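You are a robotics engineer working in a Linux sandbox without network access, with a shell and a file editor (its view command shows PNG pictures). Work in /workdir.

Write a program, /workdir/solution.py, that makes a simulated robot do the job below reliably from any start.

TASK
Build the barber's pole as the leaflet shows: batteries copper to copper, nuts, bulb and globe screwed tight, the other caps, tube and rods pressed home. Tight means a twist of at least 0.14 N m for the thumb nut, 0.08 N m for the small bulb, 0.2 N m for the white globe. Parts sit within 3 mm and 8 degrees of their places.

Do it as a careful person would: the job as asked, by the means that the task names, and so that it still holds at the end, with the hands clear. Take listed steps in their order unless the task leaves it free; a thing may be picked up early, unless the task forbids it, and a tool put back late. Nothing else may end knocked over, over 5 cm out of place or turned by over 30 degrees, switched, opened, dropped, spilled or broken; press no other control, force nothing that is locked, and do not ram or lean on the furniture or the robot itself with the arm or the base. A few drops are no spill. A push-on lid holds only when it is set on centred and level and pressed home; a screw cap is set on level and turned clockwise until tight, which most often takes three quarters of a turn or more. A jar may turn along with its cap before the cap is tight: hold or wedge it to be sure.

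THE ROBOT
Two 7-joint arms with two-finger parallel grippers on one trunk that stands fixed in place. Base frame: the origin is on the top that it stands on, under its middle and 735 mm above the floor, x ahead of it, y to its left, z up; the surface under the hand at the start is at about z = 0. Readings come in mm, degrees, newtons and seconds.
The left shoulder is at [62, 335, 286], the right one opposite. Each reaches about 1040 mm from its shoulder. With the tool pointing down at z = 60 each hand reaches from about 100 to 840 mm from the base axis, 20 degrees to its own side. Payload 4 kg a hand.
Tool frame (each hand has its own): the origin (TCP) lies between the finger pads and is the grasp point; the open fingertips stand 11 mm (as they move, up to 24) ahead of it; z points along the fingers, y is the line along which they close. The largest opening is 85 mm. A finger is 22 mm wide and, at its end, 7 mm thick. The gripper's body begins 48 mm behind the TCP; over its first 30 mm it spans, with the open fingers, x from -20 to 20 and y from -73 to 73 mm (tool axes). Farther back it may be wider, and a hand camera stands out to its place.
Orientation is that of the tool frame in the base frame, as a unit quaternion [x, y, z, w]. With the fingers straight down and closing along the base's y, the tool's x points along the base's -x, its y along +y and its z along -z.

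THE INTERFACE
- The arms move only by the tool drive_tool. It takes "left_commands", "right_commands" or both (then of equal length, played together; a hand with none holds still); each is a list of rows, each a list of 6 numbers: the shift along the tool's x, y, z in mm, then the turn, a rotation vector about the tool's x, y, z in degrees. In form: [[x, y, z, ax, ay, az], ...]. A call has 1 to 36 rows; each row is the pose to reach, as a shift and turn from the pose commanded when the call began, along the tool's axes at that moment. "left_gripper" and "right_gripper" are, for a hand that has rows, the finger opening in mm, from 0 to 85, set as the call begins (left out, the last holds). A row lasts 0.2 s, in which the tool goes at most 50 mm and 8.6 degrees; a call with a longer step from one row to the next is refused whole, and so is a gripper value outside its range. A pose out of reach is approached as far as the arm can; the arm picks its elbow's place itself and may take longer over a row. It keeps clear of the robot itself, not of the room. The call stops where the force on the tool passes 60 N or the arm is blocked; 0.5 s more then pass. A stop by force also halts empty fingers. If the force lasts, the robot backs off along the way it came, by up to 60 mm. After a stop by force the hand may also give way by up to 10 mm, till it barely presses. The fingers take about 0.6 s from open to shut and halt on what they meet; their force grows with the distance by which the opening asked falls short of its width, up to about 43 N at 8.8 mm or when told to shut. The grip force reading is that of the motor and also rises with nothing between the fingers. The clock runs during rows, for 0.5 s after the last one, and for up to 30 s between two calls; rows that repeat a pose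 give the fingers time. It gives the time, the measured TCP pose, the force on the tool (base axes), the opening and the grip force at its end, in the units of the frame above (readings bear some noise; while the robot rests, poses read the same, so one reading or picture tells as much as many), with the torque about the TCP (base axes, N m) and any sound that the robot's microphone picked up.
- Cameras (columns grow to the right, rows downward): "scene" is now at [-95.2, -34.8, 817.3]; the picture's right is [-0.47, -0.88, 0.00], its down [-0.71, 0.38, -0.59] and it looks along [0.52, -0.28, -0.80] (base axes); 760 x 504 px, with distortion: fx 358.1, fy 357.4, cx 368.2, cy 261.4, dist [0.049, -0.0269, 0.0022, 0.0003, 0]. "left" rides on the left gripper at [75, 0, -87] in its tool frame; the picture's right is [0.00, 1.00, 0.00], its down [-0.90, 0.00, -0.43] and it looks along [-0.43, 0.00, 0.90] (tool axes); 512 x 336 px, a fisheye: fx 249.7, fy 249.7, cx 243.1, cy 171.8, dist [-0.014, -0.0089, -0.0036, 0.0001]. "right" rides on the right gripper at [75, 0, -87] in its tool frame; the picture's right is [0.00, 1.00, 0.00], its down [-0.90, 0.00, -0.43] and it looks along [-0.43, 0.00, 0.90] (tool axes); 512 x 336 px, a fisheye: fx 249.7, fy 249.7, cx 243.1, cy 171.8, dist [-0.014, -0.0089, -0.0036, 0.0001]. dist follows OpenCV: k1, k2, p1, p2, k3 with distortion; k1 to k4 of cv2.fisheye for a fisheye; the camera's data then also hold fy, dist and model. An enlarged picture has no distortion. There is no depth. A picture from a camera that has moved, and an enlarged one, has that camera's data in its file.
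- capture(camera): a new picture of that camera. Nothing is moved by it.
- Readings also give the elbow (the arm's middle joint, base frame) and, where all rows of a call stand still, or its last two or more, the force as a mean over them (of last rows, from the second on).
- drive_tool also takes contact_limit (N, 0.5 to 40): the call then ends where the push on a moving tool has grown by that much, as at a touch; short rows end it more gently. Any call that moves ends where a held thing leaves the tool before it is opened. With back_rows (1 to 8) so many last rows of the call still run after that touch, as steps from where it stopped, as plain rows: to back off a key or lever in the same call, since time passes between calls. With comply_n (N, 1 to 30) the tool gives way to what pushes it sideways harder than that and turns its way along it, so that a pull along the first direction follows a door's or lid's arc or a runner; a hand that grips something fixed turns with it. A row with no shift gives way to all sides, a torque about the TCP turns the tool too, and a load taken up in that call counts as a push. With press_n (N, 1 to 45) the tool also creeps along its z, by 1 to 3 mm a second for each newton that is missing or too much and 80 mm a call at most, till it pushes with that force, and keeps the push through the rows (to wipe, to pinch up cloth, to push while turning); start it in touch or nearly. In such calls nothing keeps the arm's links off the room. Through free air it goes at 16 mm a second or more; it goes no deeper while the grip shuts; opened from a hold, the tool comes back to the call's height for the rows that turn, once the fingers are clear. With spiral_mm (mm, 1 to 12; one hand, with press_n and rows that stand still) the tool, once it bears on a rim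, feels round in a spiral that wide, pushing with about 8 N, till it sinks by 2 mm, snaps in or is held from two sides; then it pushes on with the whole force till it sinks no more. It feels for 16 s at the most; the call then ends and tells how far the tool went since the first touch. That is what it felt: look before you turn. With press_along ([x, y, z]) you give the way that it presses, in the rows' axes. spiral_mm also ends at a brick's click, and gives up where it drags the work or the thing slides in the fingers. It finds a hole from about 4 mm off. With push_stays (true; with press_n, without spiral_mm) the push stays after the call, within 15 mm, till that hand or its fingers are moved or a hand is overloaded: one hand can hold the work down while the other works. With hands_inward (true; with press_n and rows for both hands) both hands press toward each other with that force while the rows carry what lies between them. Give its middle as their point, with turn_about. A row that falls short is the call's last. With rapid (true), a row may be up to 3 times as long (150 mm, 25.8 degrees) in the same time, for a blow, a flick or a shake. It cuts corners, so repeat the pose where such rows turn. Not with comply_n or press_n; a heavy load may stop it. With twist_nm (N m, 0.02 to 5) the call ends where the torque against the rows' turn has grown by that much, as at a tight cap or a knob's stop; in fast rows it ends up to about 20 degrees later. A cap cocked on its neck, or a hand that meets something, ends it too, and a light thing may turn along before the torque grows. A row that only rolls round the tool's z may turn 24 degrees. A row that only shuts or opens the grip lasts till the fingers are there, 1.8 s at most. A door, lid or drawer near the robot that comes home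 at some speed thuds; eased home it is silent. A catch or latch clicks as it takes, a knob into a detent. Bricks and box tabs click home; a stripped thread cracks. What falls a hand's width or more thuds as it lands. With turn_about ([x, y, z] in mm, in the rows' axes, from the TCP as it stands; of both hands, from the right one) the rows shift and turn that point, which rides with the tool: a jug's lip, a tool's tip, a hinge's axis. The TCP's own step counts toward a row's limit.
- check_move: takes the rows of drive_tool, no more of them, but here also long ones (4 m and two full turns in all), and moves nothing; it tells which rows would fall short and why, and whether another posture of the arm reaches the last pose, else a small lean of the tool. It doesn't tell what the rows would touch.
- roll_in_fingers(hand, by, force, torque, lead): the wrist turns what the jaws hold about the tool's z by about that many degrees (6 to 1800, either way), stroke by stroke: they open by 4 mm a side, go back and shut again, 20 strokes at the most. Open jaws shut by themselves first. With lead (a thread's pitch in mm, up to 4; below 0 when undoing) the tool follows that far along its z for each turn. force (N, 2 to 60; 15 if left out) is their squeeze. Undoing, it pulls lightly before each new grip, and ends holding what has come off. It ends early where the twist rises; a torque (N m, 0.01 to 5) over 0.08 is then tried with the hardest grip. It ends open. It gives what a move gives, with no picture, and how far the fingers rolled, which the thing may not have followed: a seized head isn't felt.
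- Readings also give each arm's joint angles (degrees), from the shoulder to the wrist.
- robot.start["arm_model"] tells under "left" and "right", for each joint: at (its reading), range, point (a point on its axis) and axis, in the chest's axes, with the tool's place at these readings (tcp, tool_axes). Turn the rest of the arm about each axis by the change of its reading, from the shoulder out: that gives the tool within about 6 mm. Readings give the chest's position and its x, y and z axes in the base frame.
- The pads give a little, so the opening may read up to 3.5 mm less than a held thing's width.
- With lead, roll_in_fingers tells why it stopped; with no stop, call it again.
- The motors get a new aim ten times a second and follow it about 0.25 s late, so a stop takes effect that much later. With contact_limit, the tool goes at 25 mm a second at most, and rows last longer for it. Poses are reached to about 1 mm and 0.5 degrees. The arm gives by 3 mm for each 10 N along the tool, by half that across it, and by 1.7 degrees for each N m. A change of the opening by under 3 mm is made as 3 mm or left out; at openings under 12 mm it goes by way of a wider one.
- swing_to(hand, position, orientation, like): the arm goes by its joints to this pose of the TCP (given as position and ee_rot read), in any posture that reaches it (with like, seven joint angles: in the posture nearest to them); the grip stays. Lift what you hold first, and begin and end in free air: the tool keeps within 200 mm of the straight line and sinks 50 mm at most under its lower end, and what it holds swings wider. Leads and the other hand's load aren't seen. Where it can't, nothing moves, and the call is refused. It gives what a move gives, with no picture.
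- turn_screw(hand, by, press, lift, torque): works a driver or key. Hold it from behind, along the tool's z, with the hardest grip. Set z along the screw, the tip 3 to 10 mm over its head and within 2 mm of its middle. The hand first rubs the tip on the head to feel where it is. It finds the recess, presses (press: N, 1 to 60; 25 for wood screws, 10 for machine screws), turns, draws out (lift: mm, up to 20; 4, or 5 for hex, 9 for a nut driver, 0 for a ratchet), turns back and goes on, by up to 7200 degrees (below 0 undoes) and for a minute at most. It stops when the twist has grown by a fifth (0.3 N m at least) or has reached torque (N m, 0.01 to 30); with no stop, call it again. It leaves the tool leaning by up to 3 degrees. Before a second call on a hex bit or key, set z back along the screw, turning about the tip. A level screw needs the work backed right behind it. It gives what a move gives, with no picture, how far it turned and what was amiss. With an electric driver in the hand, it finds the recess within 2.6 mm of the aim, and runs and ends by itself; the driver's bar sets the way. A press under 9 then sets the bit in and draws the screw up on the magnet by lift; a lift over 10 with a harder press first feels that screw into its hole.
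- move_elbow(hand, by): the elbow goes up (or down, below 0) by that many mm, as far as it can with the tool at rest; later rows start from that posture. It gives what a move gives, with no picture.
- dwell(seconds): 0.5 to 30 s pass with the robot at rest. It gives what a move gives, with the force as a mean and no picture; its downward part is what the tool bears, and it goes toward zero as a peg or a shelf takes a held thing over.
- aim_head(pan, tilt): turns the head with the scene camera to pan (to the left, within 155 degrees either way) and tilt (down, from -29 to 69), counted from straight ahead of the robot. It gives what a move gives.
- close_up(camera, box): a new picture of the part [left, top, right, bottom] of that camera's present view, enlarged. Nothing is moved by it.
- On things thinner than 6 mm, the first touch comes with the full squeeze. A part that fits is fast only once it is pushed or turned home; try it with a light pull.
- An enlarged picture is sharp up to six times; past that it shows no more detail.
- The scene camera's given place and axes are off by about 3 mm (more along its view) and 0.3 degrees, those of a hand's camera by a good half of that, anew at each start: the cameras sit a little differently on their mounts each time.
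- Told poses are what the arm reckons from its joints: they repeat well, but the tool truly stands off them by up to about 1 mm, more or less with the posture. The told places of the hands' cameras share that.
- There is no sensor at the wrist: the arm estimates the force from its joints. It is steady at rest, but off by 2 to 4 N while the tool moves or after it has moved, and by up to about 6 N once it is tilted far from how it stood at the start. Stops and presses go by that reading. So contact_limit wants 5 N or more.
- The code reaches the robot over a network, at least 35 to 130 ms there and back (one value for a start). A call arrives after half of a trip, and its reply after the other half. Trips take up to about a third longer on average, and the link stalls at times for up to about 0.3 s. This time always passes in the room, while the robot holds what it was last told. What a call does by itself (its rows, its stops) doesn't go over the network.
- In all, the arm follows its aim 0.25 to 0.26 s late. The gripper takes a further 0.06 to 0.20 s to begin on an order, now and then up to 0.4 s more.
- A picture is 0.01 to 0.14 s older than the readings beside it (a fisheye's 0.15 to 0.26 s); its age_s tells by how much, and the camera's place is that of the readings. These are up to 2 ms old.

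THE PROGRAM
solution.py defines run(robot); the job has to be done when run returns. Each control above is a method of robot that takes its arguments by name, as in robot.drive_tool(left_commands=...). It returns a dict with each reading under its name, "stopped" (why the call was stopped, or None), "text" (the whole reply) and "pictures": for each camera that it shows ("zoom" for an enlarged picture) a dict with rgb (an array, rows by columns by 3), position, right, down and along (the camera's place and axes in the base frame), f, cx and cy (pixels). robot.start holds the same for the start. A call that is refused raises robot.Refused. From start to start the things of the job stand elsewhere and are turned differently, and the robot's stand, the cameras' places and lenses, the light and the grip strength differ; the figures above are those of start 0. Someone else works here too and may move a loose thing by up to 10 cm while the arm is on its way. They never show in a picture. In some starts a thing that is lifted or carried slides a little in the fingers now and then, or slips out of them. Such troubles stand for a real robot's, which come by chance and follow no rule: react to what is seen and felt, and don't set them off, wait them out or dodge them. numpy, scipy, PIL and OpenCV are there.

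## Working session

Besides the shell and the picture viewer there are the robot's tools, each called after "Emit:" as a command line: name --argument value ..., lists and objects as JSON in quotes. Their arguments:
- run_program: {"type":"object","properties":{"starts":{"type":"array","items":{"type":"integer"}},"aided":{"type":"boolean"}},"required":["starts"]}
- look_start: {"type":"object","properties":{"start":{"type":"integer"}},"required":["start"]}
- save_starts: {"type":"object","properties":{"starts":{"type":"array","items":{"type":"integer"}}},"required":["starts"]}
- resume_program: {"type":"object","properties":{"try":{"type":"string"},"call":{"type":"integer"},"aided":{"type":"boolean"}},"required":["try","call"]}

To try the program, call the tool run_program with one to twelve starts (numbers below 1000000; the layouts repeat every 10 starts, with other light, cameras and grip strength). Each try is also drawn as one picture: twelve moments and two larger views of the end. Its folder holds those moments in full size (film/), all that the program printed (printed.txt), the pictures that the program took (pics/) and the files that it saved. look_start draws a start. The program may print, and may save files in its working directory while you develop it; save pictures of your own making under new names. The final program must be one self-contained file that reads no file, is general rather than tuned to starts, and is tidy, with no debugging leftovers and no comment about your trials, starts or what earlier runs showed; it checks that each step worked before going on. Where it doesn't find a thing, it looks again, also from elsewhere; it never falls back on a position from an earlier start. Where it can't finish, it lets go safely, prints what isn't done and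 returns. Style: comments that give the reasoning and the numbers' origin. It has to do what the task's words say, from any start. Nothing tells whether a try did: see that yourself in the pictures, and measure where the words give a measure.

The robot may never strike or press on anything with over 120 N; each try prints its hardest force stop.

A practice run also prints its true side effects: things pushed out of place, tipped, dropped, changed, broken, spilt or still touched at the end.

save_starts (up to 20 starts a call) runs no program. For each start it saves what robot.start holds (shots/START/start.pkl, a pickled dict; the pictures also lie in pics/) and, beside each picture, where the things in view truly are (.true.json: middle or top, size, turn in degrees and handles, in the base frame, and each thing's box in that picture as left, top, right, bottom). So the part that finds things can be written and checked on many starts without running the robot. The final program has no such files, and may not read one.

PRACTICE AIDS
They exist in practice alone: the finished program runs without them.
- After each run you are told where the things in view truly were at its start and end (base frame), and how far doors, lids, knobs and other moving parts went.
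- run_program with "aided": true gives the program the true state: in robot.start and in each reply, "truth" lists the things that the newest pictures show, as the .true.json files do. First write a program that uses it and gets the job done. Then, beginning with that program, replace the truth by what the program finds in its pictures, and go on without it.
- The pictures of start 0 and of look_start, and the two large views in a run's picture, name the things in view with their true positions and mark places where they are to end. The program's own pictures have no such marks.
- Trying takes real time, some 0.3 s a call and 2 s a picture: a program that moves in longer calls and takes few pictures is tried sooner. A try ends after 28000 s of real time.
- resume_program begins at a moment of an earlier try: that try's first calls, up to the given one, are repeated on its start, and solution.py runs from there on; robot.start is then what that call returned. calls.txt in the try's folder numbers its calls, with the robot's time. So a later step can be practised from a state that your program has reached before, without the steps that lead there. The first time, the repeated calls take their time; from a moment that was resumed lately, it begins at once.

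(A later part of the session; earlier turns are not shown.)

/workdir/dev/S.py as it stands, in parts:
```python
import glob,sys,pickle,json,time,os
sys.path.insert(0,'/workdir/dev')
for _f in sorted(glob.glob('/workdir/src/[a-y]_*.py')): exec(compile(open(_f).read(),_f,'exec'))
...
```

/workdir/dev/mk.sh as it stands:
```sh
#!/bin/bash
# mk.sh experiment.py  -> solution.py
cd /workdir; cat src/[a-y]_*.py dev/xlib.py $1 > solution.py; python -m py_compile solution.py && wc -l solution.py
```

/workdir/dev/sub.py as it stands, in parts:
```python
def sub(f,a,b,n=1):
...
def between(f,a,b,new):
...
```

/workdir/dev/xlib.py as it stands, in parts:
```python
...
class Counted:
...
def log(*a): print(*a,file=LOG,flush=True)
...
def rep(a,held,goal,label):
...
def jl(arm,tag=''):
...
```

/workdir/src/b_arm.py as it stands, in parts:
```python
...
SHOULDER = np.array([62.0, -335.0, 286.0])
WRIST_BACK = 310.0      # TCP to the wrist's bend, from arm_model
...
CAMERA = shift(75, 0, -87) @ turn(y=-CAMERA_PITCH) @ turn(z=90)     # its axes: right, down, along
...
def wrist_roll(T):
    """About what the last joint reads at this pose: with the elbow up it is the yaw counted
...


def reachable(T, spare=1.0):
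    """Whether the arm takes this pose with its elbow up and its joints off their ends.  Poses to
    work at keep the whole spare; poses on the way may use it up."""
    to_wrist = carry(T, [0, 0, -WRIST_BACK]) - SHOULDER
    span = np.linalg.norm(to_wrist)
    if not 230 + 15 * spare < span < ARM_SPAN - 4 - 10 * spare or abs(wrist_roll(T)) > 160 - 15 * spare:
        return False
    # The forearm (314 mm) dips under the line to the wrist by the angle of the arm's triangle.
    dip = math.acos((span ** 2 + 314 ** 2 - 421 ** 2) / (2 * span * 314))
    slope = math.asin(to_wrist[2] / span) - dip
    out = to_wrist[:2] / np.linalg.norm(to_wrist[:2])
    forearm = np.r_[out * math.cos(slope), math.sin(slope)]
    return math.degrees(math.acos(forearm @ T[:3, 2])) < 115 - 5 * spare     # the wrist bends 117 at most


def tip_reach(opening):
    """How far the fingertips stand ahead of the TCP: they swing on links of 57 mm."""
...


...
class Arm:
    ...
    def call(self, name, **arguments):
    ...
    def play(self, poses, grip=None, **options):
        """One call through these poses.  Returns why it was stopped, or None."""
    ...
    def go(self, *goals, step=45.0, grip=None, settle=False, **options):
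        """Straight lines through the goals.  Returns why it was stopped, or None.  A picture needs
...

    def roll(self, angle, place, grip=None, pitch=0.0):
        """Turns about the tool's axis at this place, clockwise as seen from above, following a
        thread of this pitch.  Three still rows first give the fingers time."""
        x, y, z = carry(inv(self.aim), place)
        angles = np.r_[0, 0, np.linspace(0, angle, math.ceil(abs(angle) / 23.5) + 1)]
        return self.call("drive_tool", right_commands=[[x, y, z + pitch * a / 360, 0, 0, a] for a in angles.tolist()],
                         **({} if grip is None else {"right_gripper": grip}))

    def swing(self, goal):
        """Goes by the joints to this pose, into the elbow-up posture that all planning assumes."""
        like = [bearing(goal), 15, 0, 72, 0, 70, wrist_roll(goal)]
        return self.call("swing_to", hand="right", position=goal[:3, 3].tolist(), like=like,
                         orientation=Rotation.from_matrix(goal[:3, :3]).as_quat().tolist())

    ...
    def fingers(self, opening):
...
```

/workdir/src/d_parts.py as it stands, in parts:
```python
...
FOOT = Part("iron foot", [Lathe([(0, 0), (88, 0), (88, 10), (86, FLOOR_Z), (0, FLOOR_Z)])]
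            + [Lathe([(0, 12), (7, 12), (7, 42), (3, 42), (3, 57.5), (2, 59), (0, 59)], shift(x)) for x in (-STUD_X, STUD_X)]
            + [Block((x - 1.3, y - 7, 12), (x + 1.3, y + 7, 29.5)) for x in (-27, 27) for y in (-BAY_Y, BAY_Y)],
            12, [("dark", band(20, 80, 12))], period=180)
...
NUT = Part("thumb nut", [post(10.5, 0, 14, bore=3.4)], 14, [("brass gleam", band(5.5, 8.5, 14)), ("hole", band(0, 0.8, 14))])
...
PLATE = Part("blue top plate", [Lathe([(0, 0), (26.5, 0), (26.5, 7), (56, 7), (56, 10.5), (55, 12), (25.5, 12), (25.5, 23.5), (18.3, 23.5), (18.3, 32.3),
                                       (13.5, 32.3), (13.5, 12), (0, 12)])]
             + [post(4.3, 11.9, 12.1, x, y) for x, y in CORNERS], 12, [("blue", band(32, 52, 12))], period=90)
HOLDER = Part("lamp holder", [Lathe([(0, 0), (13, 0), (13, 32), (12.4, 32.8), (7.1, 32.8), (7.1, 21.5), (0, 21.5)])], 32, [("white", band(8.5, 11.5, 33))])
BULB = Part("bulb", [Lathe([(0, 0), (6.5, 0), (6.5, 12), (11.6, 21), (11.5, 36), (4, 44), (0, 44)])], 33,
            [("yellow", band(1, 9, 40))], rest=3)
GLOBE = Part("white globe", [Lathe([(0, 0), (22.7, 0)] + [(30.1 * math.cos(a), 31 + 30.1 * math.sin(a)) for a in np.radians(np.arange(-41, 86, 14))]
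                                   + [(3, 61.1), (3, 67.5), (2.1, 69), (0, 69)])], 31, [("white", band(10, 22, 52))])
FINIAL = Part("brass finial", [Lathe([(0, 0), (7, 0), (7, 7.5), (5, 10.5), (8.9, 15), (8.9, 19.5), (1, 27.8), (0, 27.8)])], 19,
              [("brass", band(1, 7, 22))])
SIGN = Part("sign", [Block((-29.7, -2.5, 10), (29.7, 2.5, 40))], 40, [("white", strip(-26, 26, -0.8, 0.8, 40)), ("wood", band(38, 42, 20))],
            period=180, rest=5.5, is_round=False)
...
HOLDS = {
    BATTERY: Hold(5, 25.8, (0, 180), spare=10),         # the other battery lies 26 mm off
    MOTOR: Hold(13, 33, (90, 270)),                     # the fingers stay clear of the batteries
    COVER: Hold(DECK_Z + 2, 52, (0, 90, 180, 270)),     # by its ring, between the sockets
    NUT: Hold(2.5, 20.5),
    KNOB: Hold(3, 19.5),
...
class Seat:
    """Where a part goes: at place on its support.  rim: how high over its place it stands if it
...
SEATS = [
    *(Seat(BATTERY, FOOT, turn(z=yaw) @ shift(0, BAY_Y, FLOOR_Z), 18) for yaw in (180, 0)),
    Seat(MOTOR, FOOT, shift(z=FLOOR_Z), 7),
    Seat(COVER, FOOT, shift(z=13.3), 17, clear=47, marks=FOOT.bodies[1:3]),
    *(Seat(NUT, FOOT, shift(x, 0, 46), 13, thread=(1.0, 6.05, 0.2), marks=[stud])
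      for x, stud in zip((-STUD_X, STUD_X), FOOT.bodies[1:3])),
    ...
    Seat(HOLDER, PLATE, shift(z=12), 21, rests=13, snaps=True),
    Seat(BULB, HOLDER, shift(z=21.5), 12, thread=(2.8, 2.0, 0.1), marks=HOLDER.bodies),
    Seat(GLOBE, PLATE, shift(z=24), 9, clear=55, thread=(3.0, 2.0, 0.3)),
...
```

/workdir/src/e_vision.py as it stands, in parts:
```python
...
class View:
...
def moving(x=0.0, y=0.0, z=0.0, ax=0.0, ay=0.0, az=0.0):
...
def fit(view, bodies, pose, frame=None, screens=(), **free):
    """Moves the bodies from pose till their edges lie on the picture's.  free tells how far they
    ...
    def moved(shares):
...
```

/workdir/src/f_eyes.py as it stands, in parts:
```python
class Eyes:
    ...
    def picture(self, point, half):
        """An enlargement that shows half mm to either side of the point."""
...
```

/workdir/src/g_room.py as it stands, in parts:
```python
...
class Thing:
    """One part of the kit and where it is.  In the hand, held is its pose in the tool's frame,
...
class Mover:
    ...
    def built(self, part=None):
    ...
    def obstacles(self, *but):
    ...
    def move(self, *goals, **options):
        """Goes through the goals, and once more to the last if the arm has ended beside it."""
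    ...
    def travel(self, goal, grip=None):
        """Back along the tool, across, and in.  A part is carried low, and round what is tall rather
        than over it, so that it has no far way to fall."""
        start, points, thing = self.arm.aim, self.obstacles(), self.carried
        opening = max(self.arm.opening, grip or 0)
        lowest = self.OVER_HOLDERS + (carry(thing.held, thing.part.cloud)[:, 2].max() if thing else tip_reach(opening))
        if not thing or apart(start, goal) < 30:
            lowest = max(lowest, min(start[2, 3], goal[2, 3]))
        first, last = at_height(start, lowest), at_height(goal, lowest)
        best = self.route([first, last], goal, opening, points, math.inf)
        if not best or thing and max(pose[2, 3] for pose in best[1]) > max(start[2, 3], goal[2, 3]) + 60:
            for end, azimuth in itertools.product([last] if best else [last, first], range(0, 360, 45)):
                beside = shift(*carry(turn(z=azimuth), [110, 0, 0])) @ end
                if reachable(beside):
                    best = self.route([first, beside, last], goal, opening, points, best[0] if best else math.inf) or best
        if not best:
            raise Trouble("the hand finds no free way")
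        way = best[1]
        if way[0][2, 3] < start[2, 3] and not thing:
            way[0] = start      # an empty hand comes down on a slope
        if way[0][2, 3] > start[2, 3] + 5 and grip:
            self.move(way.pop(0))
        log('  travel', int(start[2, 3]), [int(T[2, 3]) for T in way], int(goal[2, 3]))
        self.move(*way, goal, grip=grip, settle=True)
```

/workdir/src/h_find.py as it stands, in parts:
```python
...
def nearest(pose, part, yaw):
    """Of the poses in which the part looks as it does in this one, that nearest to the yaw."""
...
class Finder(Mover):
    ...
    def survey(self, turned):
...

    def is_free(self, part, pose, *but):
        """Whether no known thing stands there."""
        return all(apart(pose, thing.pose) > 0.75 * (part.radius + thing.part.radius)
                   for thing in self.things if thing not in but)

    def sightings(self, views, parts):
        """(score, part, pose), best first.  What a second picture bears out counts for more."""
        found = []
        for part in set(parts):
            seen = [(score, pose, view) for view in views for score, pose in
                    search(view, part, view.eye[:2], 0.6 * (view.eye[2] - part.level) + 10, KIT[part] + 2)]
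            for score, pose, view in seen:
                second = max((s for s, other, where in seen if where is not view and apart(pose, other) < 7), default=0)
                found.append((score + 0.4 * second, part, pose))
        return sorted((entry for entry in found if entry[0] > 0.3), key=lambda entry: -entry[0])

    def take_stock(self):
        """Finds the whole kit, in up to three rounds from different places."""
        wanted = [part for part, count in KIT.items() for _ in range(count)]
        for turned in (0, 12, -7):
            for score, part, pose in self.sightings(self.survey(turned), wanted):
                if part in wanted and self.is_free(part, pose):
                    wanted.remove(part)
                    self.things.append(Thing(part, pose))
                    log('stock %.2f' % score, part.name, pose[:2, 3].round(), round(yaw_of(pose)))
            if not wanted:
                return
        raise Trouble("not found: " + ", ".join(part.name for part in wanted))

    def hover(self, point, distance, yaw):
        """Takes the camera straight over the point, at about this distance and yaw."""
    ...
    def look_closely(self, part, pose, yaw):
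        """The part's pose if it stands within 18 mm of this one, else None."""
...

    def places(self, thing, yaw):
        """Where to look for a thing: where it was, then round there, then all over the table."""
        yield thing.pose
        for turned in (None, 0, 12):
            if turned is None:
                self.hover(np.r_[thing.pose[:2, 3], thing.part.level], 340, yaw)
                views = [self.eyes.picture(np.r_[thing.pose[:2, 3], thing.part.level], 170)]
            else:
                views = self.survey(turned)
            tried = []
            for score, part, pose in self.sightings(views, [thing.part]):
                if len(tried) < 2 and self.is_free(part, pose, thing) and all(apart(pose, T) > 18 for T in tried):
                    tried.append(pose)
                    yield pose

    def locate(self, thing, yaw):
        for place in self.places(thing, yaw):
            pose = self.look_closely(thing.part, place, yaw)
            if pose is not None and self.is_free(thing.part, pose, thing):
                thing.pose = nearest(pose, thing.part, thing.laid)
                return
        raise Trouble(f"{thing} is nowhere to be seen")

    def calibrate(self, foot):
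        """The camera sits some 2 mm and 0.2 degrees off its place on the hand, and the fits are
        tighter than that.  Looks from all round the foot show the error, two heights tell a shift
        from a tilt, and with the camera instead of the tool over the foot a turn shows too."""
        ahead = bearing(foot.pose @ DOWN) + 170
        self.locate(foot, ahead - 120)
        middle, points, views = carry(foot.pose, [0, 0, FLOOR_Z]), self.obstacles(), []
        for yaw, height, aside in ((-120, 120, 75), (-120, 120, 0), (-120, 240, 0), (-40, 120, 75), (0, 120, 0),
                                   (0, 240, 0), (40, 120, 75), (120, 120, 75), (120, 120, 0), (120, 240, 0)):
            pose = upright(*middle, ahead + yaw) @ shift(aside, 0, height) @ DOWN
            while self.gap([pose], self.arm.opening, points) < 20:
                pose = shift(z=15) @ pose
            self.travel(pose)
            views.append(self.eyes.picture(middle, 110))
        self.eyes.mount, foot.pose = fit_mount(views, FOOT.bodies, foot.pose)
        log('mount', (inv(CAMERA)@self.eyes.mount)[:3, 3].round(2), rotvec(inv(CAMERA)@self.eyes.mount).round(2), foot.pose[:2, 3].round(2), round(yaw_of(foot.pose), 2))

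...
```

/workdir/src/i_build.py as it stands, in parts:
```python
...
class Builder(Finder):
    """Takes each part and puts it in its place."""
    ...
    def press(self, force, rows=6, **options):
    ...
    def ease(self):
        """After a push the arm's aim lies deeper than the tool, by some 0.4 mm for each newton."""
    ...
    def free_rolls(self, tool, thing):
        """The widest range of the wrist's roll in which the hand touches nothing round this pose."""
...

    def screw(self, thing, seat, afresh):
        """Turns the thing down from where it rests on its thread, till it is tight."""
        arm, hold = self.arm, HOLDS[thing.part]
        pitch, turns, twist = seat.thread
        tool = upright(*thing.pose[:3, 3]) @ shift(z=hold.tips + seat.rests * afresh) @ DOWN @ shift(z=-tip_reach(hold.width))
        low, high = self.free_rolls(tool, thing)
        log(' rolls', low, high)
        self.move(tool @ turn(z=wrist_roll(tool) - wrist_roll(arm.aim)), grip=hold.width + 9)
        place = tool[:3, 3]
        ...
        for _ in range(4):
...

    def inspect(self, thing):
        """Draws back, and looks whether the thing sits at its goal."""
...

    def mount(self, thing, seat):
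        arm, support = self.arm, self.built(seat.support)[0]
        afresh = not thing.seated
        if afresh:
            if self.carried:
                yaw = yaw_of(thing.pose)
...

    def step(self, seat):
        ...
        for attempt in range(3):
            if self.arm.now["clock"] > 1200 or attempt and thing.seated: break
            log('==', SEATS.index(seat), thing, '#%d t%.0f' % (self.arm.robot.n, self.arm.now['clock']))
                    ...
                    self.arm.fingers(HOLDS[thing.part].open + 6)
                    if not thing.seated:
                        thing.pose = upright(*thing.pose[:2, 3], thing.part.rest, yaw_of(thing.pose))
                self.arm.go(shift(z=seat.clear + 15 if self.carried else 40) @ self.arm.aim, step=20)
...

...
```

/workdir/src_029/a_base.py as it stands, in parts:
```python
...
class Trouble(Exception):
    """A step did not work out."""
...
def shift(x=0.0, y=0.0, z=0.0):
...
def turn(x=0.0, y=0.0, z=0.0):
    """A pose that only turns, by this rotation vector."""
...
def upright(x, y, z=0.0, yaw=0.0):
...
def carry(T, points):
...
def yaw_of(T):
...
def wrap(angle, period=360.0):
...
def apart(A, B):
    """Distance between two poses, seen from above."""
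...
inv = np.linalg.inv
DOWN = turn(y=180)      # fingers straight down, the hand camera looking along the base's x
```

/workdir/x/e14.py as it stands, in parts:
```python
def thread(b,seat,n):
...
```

View /workdir/pics/m.png

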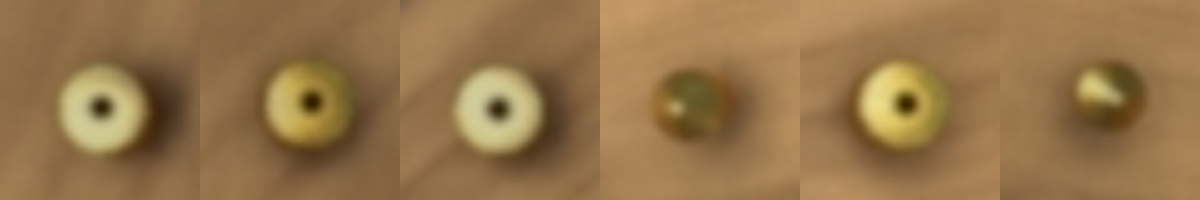

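```bash
cd /workdir; cp -r src src_041; cat > /tmp/p.py <<'EOF'
import sys; sys.path.insert(0,'/workdir/dev')
from sub import sub, between
A='/workdir/src/b_arm.py'
between(A,"    def roll(self, angle, place","    def swing(self, goal):",'''    def roll(self, angle, grip=None, pitch=0.0, **options):
        """Turns about the tool's axis, clockwise as seen from above, following a thread of this pitch.
        The last joint does 14 degrees a row; if asked for more, the whole arm swings round."""
        angles = np.linspace(0, angle, math.ceil(abs(angle) / 13) + 1)[1:].tolist()
        if grip is not None:
            angles, options["right_gripper"] = [0] * 3 + angles, grip       # time for the fingers
        return self.call("drive_tool", right_commands=[[0, 0, pitch * a / 360, 0, 0, a] for a in angles + [angle] * 2], **options)

    def lift_elbow(self):
        """The arm lets its elbow drift, and a wall stands 170 mm behind the shoulder."""
        wrist, elbow = carry(self.pose, [0, 0, -WRIST_BACK]) - SHOULDER, self.now["right_elbow"] - SHOULDER
        if abs(np.cross(wrist[:2], elbow[:2])) > 60 * np.linalg.norm(wrist[:2]):
            self.call("move_elbow", hand="right", by=300)
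            jl(self, 'lifted')

''')
sub(A,"abs(np.cross(wrist[:2], elbow[:2]))","abs(np.cross(wrist, elbow)[2])")
sub(A,'''    out = to_wrist[:2] / np.linalg.norm(to_wrist[:2])
    forearm = np.r_[out * math.cos(slope), math.sin(slope)]
    return math''','''    out = to_wrist[:2] / np.linalg.norm(to_wrist[:2])
    forearm = np.r_[out * math.cos(slope), math.sin(slope)]
    if (to_wrist - 314 * forearm)[:2] @ out < -70 + 25 * spare:     # the elbow, toward the wall
        return False
    return math''')
G='/workdir/src/g_room.py'
sub(G,'''        start, points, thing = self.arm.aim, self.obstacles(), self.carried
''','''        self.arm.lift_elbow()
        start, points, thing = self.arm.aim, self.obstacles(), self.carried
''')
sub(G,"        self.move(*way, goal, grip=grip, settle=True)","        self.move(*way, goal, grip=grip, settle=True)\n        jl(self.arm)")
P='/workdir/src/d_parts.py'
sub(P,"Seat(BULB, HOLDER, shift(z=21.5), 12, thread=(2.8, 2.0, 0.1)","Seat(BULB, HOLDER, shift(z=20.5), 13, thread=(2.5, 3.0, 0.1)")
B='/workdir/src/i_build.py'
between(B,"    def screw(self, thing, seat, afresh):","    def inspect(self, thing):",'''    def around(self, thing, height):
        """Sets the open hand upright round a thing that stands this high over its goal."""
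        hold = HOLDS[thing.part]
        tool = upright(*thing.pose[:3, 3]) @ shift(z=hold.tips + height) @ DOWN @ shift(z=-tip_reach(hold.width))
        self.move(tool @ turn(z=wrist_roll(tool) - wrist_roll(self.arm.aim)), grip=hold.width + 9)

    def tighten_nut(self, nut, seat, afresh):
        """Turns a nut down from where it rests on its thread, till it is tight."""
        arm, hold = self.arm, HOLDS[NUT]
        pitch, turns, twist = seat.thread
        self.around(nut, seat.rests * afresh)
        tool = arm.pose
        low, high = self.free_rolls(tool, nut)
        log(' rolls', low, high)
        if afresh:      # long strokes with a hard grip are quick
            quick = (turns - 0.3) * 360
            strokes = math.ceil(quick / (high - low))
            for _ in range(strokes):
                arm.roll(wrist_roll(arm.pose) - (low + high + quick / strokes) / 2, grip=hold.width + 9)
                arm.roll(quick / strokes, grip=hold.shut, pitch=pitch)
            rep(arm, inv(tool) @ nut.pose, nut.pose, 'turned')
        arm.roll(wrist_roll(arm.pose) - min(high, (low + high) / 2 + 60), grip=hold.width + 9)
        for _ in range(4):
            stopped = arm.call("roll_in_fingers", hand="right", by=330, force=12, torque=twist, lead=pitch)
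            rep(arm, inv(tool) @ nut.pose, nut.pose, 'roll t%.0f' % arm.now['clock'])
            # A rub can raise the twist once.  Tight is what then hardly turns on, but for the give of the pads.
            if stopped and "torque" in stopped and arm.now["fingers rolled"] < 25:
                return
        raise Trouble(f"{nut} does not come tight")

    def centre(self, thing):
        """Brings the open hand onto the plate's axis.  The rods spring out of their sockets if
        the plate is pushed aside by 1.1 mm, and the arm goes to 0.5 mm only by chance."""
        arm, plate = self.arm, self.built(PLATE)[0]
        for _ in range(4):
            view = self.eyes.picture(carry(plate.pose, [0, 0, 20]), 62)
            screens = self.screens(plate.pose, plate) + [body.moved(inv(plate.pose) @ shift(z=4) @ thing.pose) for body in thing.part.bodies]
            pose, score = fit(view, PLATE.bodies, plate.pose, screens=screens, x=2.5, y=2.5, z=1.5, az=3)
            x, y = (pose - arm.pose)[:2, 3]
            log('  centre %.2f' % score, '%.2f %.2f' % (x, y), (pose - plate.pose)[:3, 3].round(2), '%.1f' % wrap(yaw_of(pose) - yaw_of(plate.pose)))
            if score < 0.25 or math.hypot(x, y) < 0.5:
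                return
            arm.play([shift(0.7 * x, 0.7 * y) @ arm.aim] * 4)

    def run_down(self, thing, seat, turns):
        """Turns a thing on the pole's top with a light grip, about 6 N."""
        arm, hold = self.arm, HOLDS[thing.part]
        strokes = math.ceil(turns * 360 / 250)
        for _ in range(strokes):
            arm.roll(wrist_roll(arm.pose) - turns * 180 / strokes, grip=hold.width + 9)
            self.centre(thing)
            arm.roll(turns * 360 / strokes, grip=hold.width - 2.8, pitch=seat.thread[0])
            top(arm, 'stroke')

    def tighten_bulb(self, bulb, seat, afresh):
        """The lamp holder turns along at 0.06 N m, unless it is pressed onto the plate: with 10 N it
        holds till the bulb's thread has come to its end."""
        arm, hold = self.arm, HOLDS[BULB]
        self.around(bulb, seat.rests * afresh)
        self.run_down(bulb, seat, seat.thread[1])
        arm.roll(wrist_roll(arm.pose) - 40, grip=hold.width + 9)
        self.centre(bulb)
        arm.fingers(hold.width - 9)
        self.press(15, rows=3)
        top(arm, 'pressed')
        arm.roll(65, press_n=15)
        top(arm, 'tight')
        self.ease()
        arm.fingers(hold.width + 9)
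        top(arm, 'open')

    def screw(self, thing, seat, afresh):
        {NUT: self.tighten_nut, BULB: self.tighten_bulb, GLOBE: self.tighten_globe}[thing.part](thing, seat, afresh)

    def tighten_globe(self, globe, seat, afresh):
        self.around(globe, seat.rests * afresh)
        raise SystemExit

''')
F='/workdir/src/h_find.py'
between(F,"    def places(self, thing, yaw):","    def calibrate(self, foot):",'''    def places(self, thing, yaw):
        """Where to look for a thing: where it was, then round there, then all over the table."""
        yield thing.pose
        for turned in (None, 0, 12):
            if turned is None:
                self.hover(np.r_[thing.pose[:2, 3], thing.part.level], 340, yaw)
                views = [self.eyes.picture(np.r_[thing.pose[:2, 3], thing.part.level], 170)]
            else:
                views = self.survey(turned)
            tried = [thing.pose]
            for score, part, pose in self.sightings(views, [thing.part]):
                if len(tried) < 4 and self.may_be(thing, pose) and all(apart(pose, T) > 18 for T in tried):
                    tried.append(pose)
                    yield pose

    def may_be(self, thing, pose):
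        """Whether the place is free, or else has a thing that may have been taken for this one:
        from afar, a nut and the finial look much alike."""
        return all(other is thing or not other.built and other.part is not thing.part and abs(other.part.radius - thing.part.radius) < 3
                   for other in self.standing(thing.part, pose))

    def locate(self, thing, yaw):
        for place in self.places(thing, yaw):
            pose = self.look_closely(thing.part, place, yaw)
            if pose is not None and self.may_be(thing, pose):
                for other in self.standing(thing.part, pose):
                    other.pose = upright(*thing.pose[:2, 3], other.part.rest)
                thing.pose = nearest(pose, thing.part, thing.laid)
                return
        raise Trouble(f"{thing} is nowhere to be seen")

''')
between(F,"    def is_free(self, part, pose, *but):","    def sightings(",'''    def standing(self, part, pose):
        """The known things that would be in the way of this part."""
        return [thing for thing in self.things if apart(pose, thing.pose) < 0.75 * (part.radius + thing.part.radius)]

''')
sub(F,"self.is_free(part, pose)","not self.standing(part, pose)")
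EOF
python /tmp/p.py
cat >> dev/xlib.py <<'EOF'
def top(arm,tag):
    n=arm.now; ts=n.get('truth',[])
    log(' ',tag,'#%d'%arm.robot.n,'Tz %.2f'%n['right_ft_torque'][2],'F %.0f %.0f %.0f'%tuple(arm.force),'p %.1f %.1f %.1f'%tuple(arm.pose[:3,3]),'w',arm.opening,'g',n['right_gripper_force'],
        ' '.join('%s(y%d t%d z%d)'%(t['name'].split()[-1][:2],t['yaw'],t['tilt'],t['foot_top_z'][0]) for t in ts if any(k in t['name'] for k in ('tube','crown','holder','bulb','globe','finial')) and t['centre'][2]>100),n.get('heard',''),n['stopped'] or '')
def restore(robot,upto,foot=(435.6,-247.9,140.4),loose={GLOBE:(255,4,0),FINIAL:(338,58,0),SIGN:(215,138,126)},mount=(1.74,0.1,1.41,0.06,0.06,0.09)):
    b=Builder(Counted(robot)); b.eyes.mount=CAMERA@moving(*mount)
    f=Thing(FOOT,upright(*foot[:2],0,foot[2])); f.built=True; b.things=[f]
    for seat in SEATS[:upto]:
        t=Thing(seat.part,b.built(seat.support)[0].pose@seat.place); t.built=t.seated=True; b.things.append(t)
    for p,(x,y,w) in loose.items():
        if not b.built(p): b.things.append(Thing(p,upright(x,y,p.rest,w)))
    return b
EOF
cat > x/e26.py <<'EOF'
def run(robot):
    np.set_printoptions(suppress=True)
    b=restore(robot,17); bulb=b.things[17]; bulb.built=False
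    b.arm.aim=b.arm.pose; b.arm.go(shift(z=70)@b.arm.aim); b.arm.swing(shift(z=60)@b.arm.aim); jl(b.arm); b.arm.go(shift(z=-100)@b.arm.aim)
    try:
        b.step(SEATS[16]); b.step(SEATS[17])
    except SystemExit: top(b.arm,'end')
EOF
sed -i 's/if self.arm.now\["clock"\] > 1200/if self.arm.now["clock"] > 1500/' src/i_build.py
sed -i 's/        afresh = not thing.seated$/        afresh = not thing.seated or (thing.part is BULB and self.arm.robot.n < 20)/; s/^        if afresh:\n            if self.carried/XX/' src/i_build.py
python - <<'EOF'
import sys; sys.path.insert(0,'/workdir/dev')
from sub import sub
sub('/workdir/src/i_build.py',"        if afresh:\n            if self.carried:","        if not thing.seated:\n            if self.carried:")
EOF
dev/mk.sh x/e26.py
```

```text
1608 solution.py
```

Emit:
resume_program --try "034_start61" --call 438 --aided true

```text
start 61: the program ran to its end; ended at 1029 s after 59 calls; force stops 0; side effects: none; picture: runs/043_start61/film.png
truly, at the start (base frame, mm): iron pole foot middle [436.0, -248.0, 30.0], turned 140.0 degrees; gear motor middle [606.0, -224.0, 24.0], turned 136.0 degrees; round battery middle [649.0, -601.0, 19.0], turned 132.0 degrees; round battery middle [688.0, -566.0, 19.0], turned 132.0 degrees; red pole cover middle [571.0, -430.0, 23.0], turned 119.0 degrees; striped drum middle [293.0, -307.0, 70.0], turned 120.0 degrees; open sign middle [217.0, 137.0, 25.0], turned 126.0 degrees; thumb nut middle [677.0, -270.0, 7.0], turned 168.0 degrees; thumb nut middle [693.0, -326.0, 7.0], turned 125.0 degrees; ribbed switch cap middle [324.0, 94.0, 8.0], turned 123.0 degrees; drive disc middle [763.0, -457.0, 15.0], turned 157.0 degrees; clear tube middle [156.0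, -254.0, 80.0], turned 162.0 degrees; guard rod middle [202.0, -74.0, 92.0], turned 134.0 degrees; guard rod middle [174.0, -45.0, 92.0], turned 134.0 degrees; guard rod middle [146.0, -16.0, 92.0], turned 134.0 degrees; guard rod middle [118.0, 12.0, 92.0], turned 134.0 degrees
truly, at the end (base frame, mm): iron pole foot middle [435.0, -248.0, 30.0], turned 140.0 degrees; red pole cover middle [436.0, -248.0, 37.0], turned 141.0 degrees; striped drum middle [435.0, -247.0, 125.0], turned 120.0 degrees; open sign middle [217.0, 137.0, 25.0], turned 126.0 degrees; thumb nut middle [484.0, -289.0, 53.0], turned 172.0 degrees; thumb nut middle [386.0, -207.0, 53.0], turned 125.0 degrees; ribbed switch cap middle [396.0, -297.0, 54.0], turned 75.0 degrees; clear tube middle [436.0, -248.0, 126.0], turned 128.0 degrees; guard rod middle [432.0, -202.0, 132.0], turned 95.0 degrees; guard rod middle [441.0, -294.0, 132.0], turned 84.0 degrees; guard rod middle [482.0, -244.0, 132.0], turned 64.0 degrees; guard rod middle [391.0, -252.0, 132.0], turned 144.0 degrees; blue crown middle [436.0, -248.0, 215.0], turned 138.0 degrees; lamp holder middle [436.0, -248.0, 227.0], turned 73.0 degrees; small bulb middle [436.0, -248.0, 252.0], turned 60.0 degrees; white globe middle [436.0, -248.0, 264.0], turned 82.0 degrees
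```

```bash
cd /workdir; cut -c1-190 runs/043_start61/log.txt | sed 's/ None//' | grep -v travel
```

```text
 J  #3 435 -248 411 roll 59 swing -1 j 11 9 -1 76 0 93 50 e 129 -321 700 
== 16 the bulb #4 t916
  centre 0.72 0.97 0.08 [0.87 0.08 0.04] 0.0
  centre 0.74 0.04 0.24 [ 0.54  0.14 -0.18] 0.1
  stroke #10 Tz 0.01 F -2 0 -1 p 436.7 -247.4 282.0 w 22.8 g 5.6 tu(y133 t0 z46) cr(y141 t0 z199) ho(y122 t0 z212) bu(y-107 t0 z239)  
  centre 0.72 0.31 -0.45 [ 0.71  0.05 -0.11] -0.0
  centre 0.73 -0.51 -0.17 [ 0.89  0.23 -0.11] 0.1
  centre 0.73 -0.51 -0.19 [ 0.89  0.21 -0.07] 0.1
  centre 0.73 0.68 0.59 [ 0.88 -0.01 -0.2 ] 0.1
  stroke #20 Tz 0.02 F -3 0 0 p 436.1 -247.9 280.7 w 22.8 g 6.1 tu(y133 t0 z46) cr(y140 t0 z199) ho(y122 t1 z211) bu(y38 t1 z237)  
  centre 0.71 0.02 -0.05 [ 0.62  0.15 -0.1 ] 0.0
  stroke #23 Tz 0.04 F -1 1 2 p 436.2 -247.6 278.8 w 22.8 g 6.3 tu(y133 t0 z46) cr(y140 t0 z199) ho(y122 t0 z212) bu(y-178 t0 z235)  
  centre 0.73 -0.37 0.12 [ 0.43  0.22 -0.21] 0.0
  stroke #26 Tz -0.01 F 0 -1 1 p 436.3 -248.3 277.1 w 22.8 g 5.9 tu(y133 t0 z46) cr(y140 t0 z199) ho(y122 t0 z211) bu(y-34 t0 z233)  
  centre 0.72 0.15 -0.48 [ 0.75  0.12 -0.19] 0.0
  centre 0.73 0.23 -0.43 [ 0.73  0.07 -0.14] 0.0
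  stroke #31 Tz 0.07 F -1 1 -1 p 436.4 -247.7 275.9 w 22.4 g 6.3 tu(y133 t0 z46) cr(y140 t0 z199) ho(y119 t0 z211) bu(y121 t0 z232)  
  centre 0.71 -0.42 -0.05 [ 0.78  0.15 -0.49] 0.0
  pressed #35 Tz 0.07 F -4 -2 16 p 437.3 -247.2 274.7 w 22.8 g 31.7 tu(y133 t0 z46) cr(y140 t0 z199) ho(y119 t0 z211) bu(y121 t0 z231) pop 
  tight #36 Tz 0.07 F -1 -2 13 p 437.2 -247.7 273.8 w 22.8 g 31.9 tu(y128 t0 z46) cr(y138 t0 z199) ho(y73 t0 z211) bu(y59 t0 z231) pop, pop, pop, pop, pop 
  open #38 Tz 0.07 F 0 -1 1 p 436.7 -248.1 271.3 w 32.5 g 0.0 tu(y128 t0 z46) cr(y138 t0 z199) ho(y73 t0 z211) bu(y59 t0 z231)  
 inspect 0.79 [ 0.1  0.3 -3.1] T(436 -248 z231 y59 t0) ['pop', 'pop,', 'pop,', 'pop,', 'pop,', 'pop']
== 17 the white globe #40 t994
 plan 11 lean 0 rolls -20 -23
 J  #41 364 -222 334 roll -30 swing -2 j -2 2 -22 98 1 78 -40 e 79 -337 706 
 sight 0.64 [ 0.7 -0.1] -1.9
 plan 11 lean 0 rolls -30 -25
 J  #43 184 -21 149 roll -39 swing -17 j 35 21 -41 119 20 45 -69 e 189 -247 677 
 close look white globe [(0.97, [257.1, 3.9], 0.0), (0.09, [239.2, -9.8], 0.0)]
 plan 12 lean 0 rolls -40 -35
 J lifted #45 184 -21 149 roll -39 swing -12 j 42 19 -31 119 14 44 -63 e 166 -241 682 
 J  #46 258 4 105 roll -40 swing -13 j 41 29 -24 113 18 40 -66 e 217 -199 653 
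 still there 0.88 [-0.   0.1 -0.9]
 in hand 0.74 [ 0.  -0.1  0.6] w 58.4
 J lifted #52 257 3 53 roll -40 swing -6 j 52 34 -9 116 10 29 -59 e 208 -147 633 
 J  #53 437 -247 331 roll -35 swing 1 j 15 10 3 90 0 79 -43 e 135 -315 700 
 in hand 0.72 [ 0.  -0.1  0.7] w 58.0
 work 0.65 [0.3 0. ]
  touch #57 [0.4 0.5 6.6] F6 T(437 -248 z230 y82 t0) 
  eased #57 [0. 0. 0.] F6 T(437 -248 z230 y82 t0) 
  end #59 Tz 0.12 F -2 -0 0 p 435.8 -248.7 264.5 w 68.8 g 0.0 tu(y128 t0 z46) cr(y138 t0 z199) ho(y73 t0 z211) bu(y60 t0 z231) gl(y82 t0 z230)  
```

```bash
cd /workdir; cat > x/e27.py <<'EOF'
def run(robot):
    np.set_printoptions(suppress=True)
    b=restore(robot,17); bulb=b.things[17]; bulb.built=False; arm=b.arm
    arm.go(shift(z=70)@arm.aim); arm.swing(shift(z=60)@arm.aim); arm.go(shift(z=-100)@arm.aim)
    b.around(bulb,7.5); b.run_down(bulb,SEATS[16],3.0); arm.fingers(32); b.inspect(bulb); bulb.built=True
    try: b.step(SEATS[17])
    except SystemExit: top(arm,'end')
    globe=next(t for t in b.things if t.part is GLOBE)
    T=lambda n: next(t for t in arm.now['truth'] if n in t['name'])
    total=0; tight=False
    for stroke in range(6):
        arm.roll(wrist_roll(arm.pose)-120,grip=69); b.centre(globe)
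        for k in range(4):
            y0=T('globe')['yaw']-T('crown')['yaw']
            arm.roll(60,grip=None if k else 57.2,pitch=2.5); total+=60; top(arm,'%d'%total)
            if abs(wrap(T('globe')['yaw']-T('crown')['yaw']-y0))<30: tight=True; break
        if tight or 'pop' in arm.heard: break
    for grip in (57,56,55,54,53):
        if 'pop' in arm.heard: break
        arm.roll(wrist_roll(arm.pose)-20,grip=69); b.centre(globe)
        for k in range(4):
            arm.roll(6,grip=None if k else grip); top(arm,'g%d +%d'%(grip,6*k+6))
EOF
dev/mk.sh x/e27.py
```

```text
1623 solution.py
```

Emit:
resume_program --try "034_start61" --call 438 --aided true

```text
start 61: the program ran to its end; ended at 1083 s after 82 calls; force stops 0; side effects: pole globe is still touched; picture: runs/044_start61/film.png
truly, at the start (base frame, mm): iron pole foot middle [436.0, -248.0, 30.0], turned 140.0 degrees; gear motor middle [606.0, -224.0, 24.0], turned 136.0 degrees; round battery middle [649.0, -601.0, 19.0], turned 132.0 degrees; round battery middle [688.0, -566.0, 19.0], turned 132.0 degrees; red pole cover middle [571.0, -430.0, 23.0], turned 119.0 degrees; striped drum middle [293.0, -307.0, 70.0], turned 120.0 degrees; open sign middle [217.0, 137.0, 25.0], turned 126.0 degrees; thumb nut middle [677.0, -270.0, 7.0], turned 168.0 degrees; thumb nut middle [693.0, -326.0, 7.0], turned 125.0 degrees; ribbed switch cap middle [324.0, 94.0, 8.0], turned 123.0 degrees; drive disc middle [763.0, -457.0, 15.0], turned 157.0 degrees; clear tube middle [156.0, -254.0, 80.0], turned 162.0 degrees; guard rod middle [202.0, -74.0, 92.0], turned 134.0 degrees; guard rod middle [174.0, -45.0, 92.0], turned 134.0 degrees; guard rod middle [146.0, -16.0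, 92.0], turned 134.0 degrees; guard rod middle [118.0, 12.0, 92.0], turned 134.0 degrees
truly, at the end (base frame, mm): iron pole foot middle [435.0, -248.0, 30.0], turned 140.0 degrees; red pole cover middle [436.0, -248.0, 37.0], turned 141.0 degrees; striped drum middle [435.0, -247.0, 125.0], turned 120.0 degrees; open sign middle [217.0, 137.0, 25.0], turned 126.0 degrees; thumb nut middle [484.0, -289.0, 53.0], turned 172.0 degrees; thumb nut middle [386.0, -207.0, 53.0], turned 125.0 degrees; ribbed switch cap middle [395.0, -297.0, 54.0], turned 75.0 degrees; clear tube middle [436.0, -248.0, 126.0], turned 132.0 degrees; guard rod middle [432.0, -202.0, 132.0], turned 95.0 degrees; guard rod middle [440.0, -294.0, 132.0], turned 84.0 degrees; guard rod middle [482.0, -243.0, 132.0], turned 64.0 degrees; guard rod middle [390.0, -252.0, 132.0], turned 143.0 degrees; blue crown middle [436.0, -248.0, 215.0], turned 138.0 degrees; white globe middle [436.0, -248.0, 258.0], turned 87.0 degrees; brass finial middle [340.0, 58.0, 14.0], turned 144.0 degrees; bulb stand middle [390.0, 0.0, 8.0], turned 138.0 degrees
```

```bash
cd /workdir; cut -c1-190 runs/044_start61/log.txt | sed 's/ None//' | grep -v 'travel\|^ J\|plan\|close look' | sed -n '/inspect/,$p'
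```

```text
 inspect 0.71 [ 0.6 -0.1 -0.6]  []
== 17 the white globe #32 t981
 sight 0.66 [0.3 0. ] 0.1
 still there 0.89 [-0.  -0.1 -0.6]
 in hand 0.75 [ 0.  -0.   0.2] w 56.8
 in hand 0.71 [-0.  -0.1  0.2] w 56.8
 work 0.68 [0.5 0.1]
  touch #47 [0.4 0.1 6.9] F0 T(436 -248 z230 y86 t0) 
  eased #47 [0. 0. 0.] F0 T(436 -248 z230 y86 t0) 
  end #49 Tz 0.25 F -1 0 0 p 436.1 -247.8 266.9 w 68.8 g 0.0 tu(y133 t0 z46) cr(y140 t0 z199) ho(y119 t0 z212) bu(y121 t0 z232) gl(y86 t0 z230)  
  centre 0.72 0.57 0.07 [ 0.32  0.02 -0.43] -0.1
  centre 0.72 0.53 0.00 [ 0.28 -0.05 -0.34] -0.0
  centre 0.72 -0.68 -0.72 [ 0.28  0.03 -0.36] 0.0
  centre 0.71 -0.42 0.24 [ 0.74 -0.01 -0.33] -0.0
  60 #58 Tz 0.10 F -2 -1 -3 p 436.0 -248.3 266.4 w 57.6 g 0.9 tu(y133 t0 z46) cr(y140 t0 z199) ho(y119 t0 z212) bu(y121 t0 z232) gl(y31 t0 z229)  
  120 #59 Tz 0.12 F -1 -0 -1 p 435.8 -248.0 265.9 w 57.6 g 1.2 tu(y133 t0 z46) cr(y140 t0 z199) ho(y119 t0 z212) bu(y121 t0 z232) gl(y-29 t0 z229)  
  180 #60 Tz 0.12 F -2 2 2 p 436.3 -247.9 265.5 w 57.6 g 1.5 tu(y133 t0 z46) cr(y140 t0 z199) ho(y119 t0 z212) bu(y121 t0 z232) gl(y-89 t0 z228)  
  240 #61 Tz 0.02 F -0 -0 -2 p 436.4 -248.1 265.0 w 57.6 g 1.2 tu(y133 t0 z46) cr(y140 t0 z199) ho(y119 t0 z212) bu(y121 t0 z232) gl(y-149 t0 z228)  
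  centre 0.73 0.27 0.08 [ 0.62 -0.07 -0.55] -0.1
  300 #64 Tz 0.11 F -1 -1 0 p 436.5 -247.9 265.0 w 59.2 g 4.6 tu(y133 t0 z46) cr(y140 t0 z199) ho(y119 t0 z212) bu(y121 t0 z232) gl(y151 t0 z227)  
  360 #65 Tz 0.02 F -0 -1 1 p 436.4 -247.7 264.7 w 59.2 g 4.3 tu(y133 t0 z46) cr(y140 t0 z199) ho(y119 t0 z212) bu(y121 t0 z232) gl(y91 t0 z227)  
  420 #66 Tz 0.14 F -1 0 -0 p 436.4 -247.7 264.2 w 59.2 g 5.3 tu(y133 t0 z46) cr(y140 t0 z199) ho(y119 t0 z212) bu(y121 t0 z232) gl(y31 t0 z226)  
  480 #67 Tz 0.04 F -1 0 0 p 436.5 -247.9 263.7 w 59.2 g 5.4 tu(y133 t0 z46) cr(y140 t0 z199) ho(y119 t0 z212) bu(y121 t0 z232) gl(y-29 t0 z226)  
  centre 0.72 0.28 0.03 [ 0.53 -0.12 -0.32] -0.1
  540 #70 Tz -0.07 F -2 1 0 p 436.4 -248.1 263.5 w 58.0 g 2.1 tu(y133 t0 z46) cr(y140 t0 z199) ho(y119 t0 z212) bu(y121 t0 z232) gl(y-87 t0 z225)  
  600 #71 Tz 0.10 F -1 -1 -2 p 436.2 -247.8 262.6 w 57.6 g 0.8 tu(y133 t0 z46) cr(y140 t0 z199) ho(y119 t0 z212) bu(y121 t0 z232) gl(y-138 t0 z225)  
  660 #72 Tz -0.01 F -0 -2 -3 p 436.3 -247.6 262.3 w 57.6 g 1.3 tu(y133 t0 z46) cr(y140 t0 z199) ho(y119 t0 z212) bu(y121 t0 z232) gl(y163 t0 z225)  
  720 #73 Tz 0.08 F -2 -0 -1 p 436.4 -248.0 262.0 w 58.0 g 3.3 tu(y133 t0 z46) cr(y140 t0 z199) ho(y119 t0 z212) bu(y121 t0 z232) gl(y106 t0 z224)  
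  centre 0.71 -0.02 0.09 [ 0.64 -0.16 -0.35] -0.2
  780 #76 Tz 0.28 F 0 -0 0 p 436.5 -248.0 261.5 w 59.2 g 6.4 tu(y132 t0 z46) cr(y139 t0 z199) ho(y117 t0 z212) bu(y119 t0 z232) gl(y92 t0 z224)  stopped in row 7 (right hand): the held thing
  centre 0.73 -0.25 0.08 [ 0.2  -0.07 -0.35] -1.3
  g57 +6 #79 Tz 0.05 F -1 -1 -0 p 436.4 -247.8 261.1 w 57.2 g 0.5 tu(y132 t0 z46) cr(y139 t0 z199) ho(y117 t0 z212) bu(y119 t0 z232) gl(y92 t0 z224)  
  g57 +12 #80 Tz 0.23 F -3 0 0 p 436.2 -247.9 261.0 w 58.4 g 4.2 tu(y132 t0 z46) cr(y139 t0 z199) ho(y117 t0 z212) bu(y119 t0 z232) gl(y92 t0 z224)  
  g57 +18 #81 Tz 0.07 F -3 2 -1 p 436.3 -247.9 261.7 w 59.2 g 6.0 tu(y132 t0 z46) cr(y138 t0 z199) ho(y116 t0 z212) bu(y118 t0 z232) gl(y91 t0 z224) pop, pop, pop, pop 
  g57 +24 #82 Tz 0.12 F -2 1 0 p 436.2 -247.9 262.0 w 59.2 g 6.8 tu(y132 t0 z46) cr(y138 t0 z199) ho(y117 t0 z212) bu(y119 t0 z232) gl(y87 t0 z224) pop 
```

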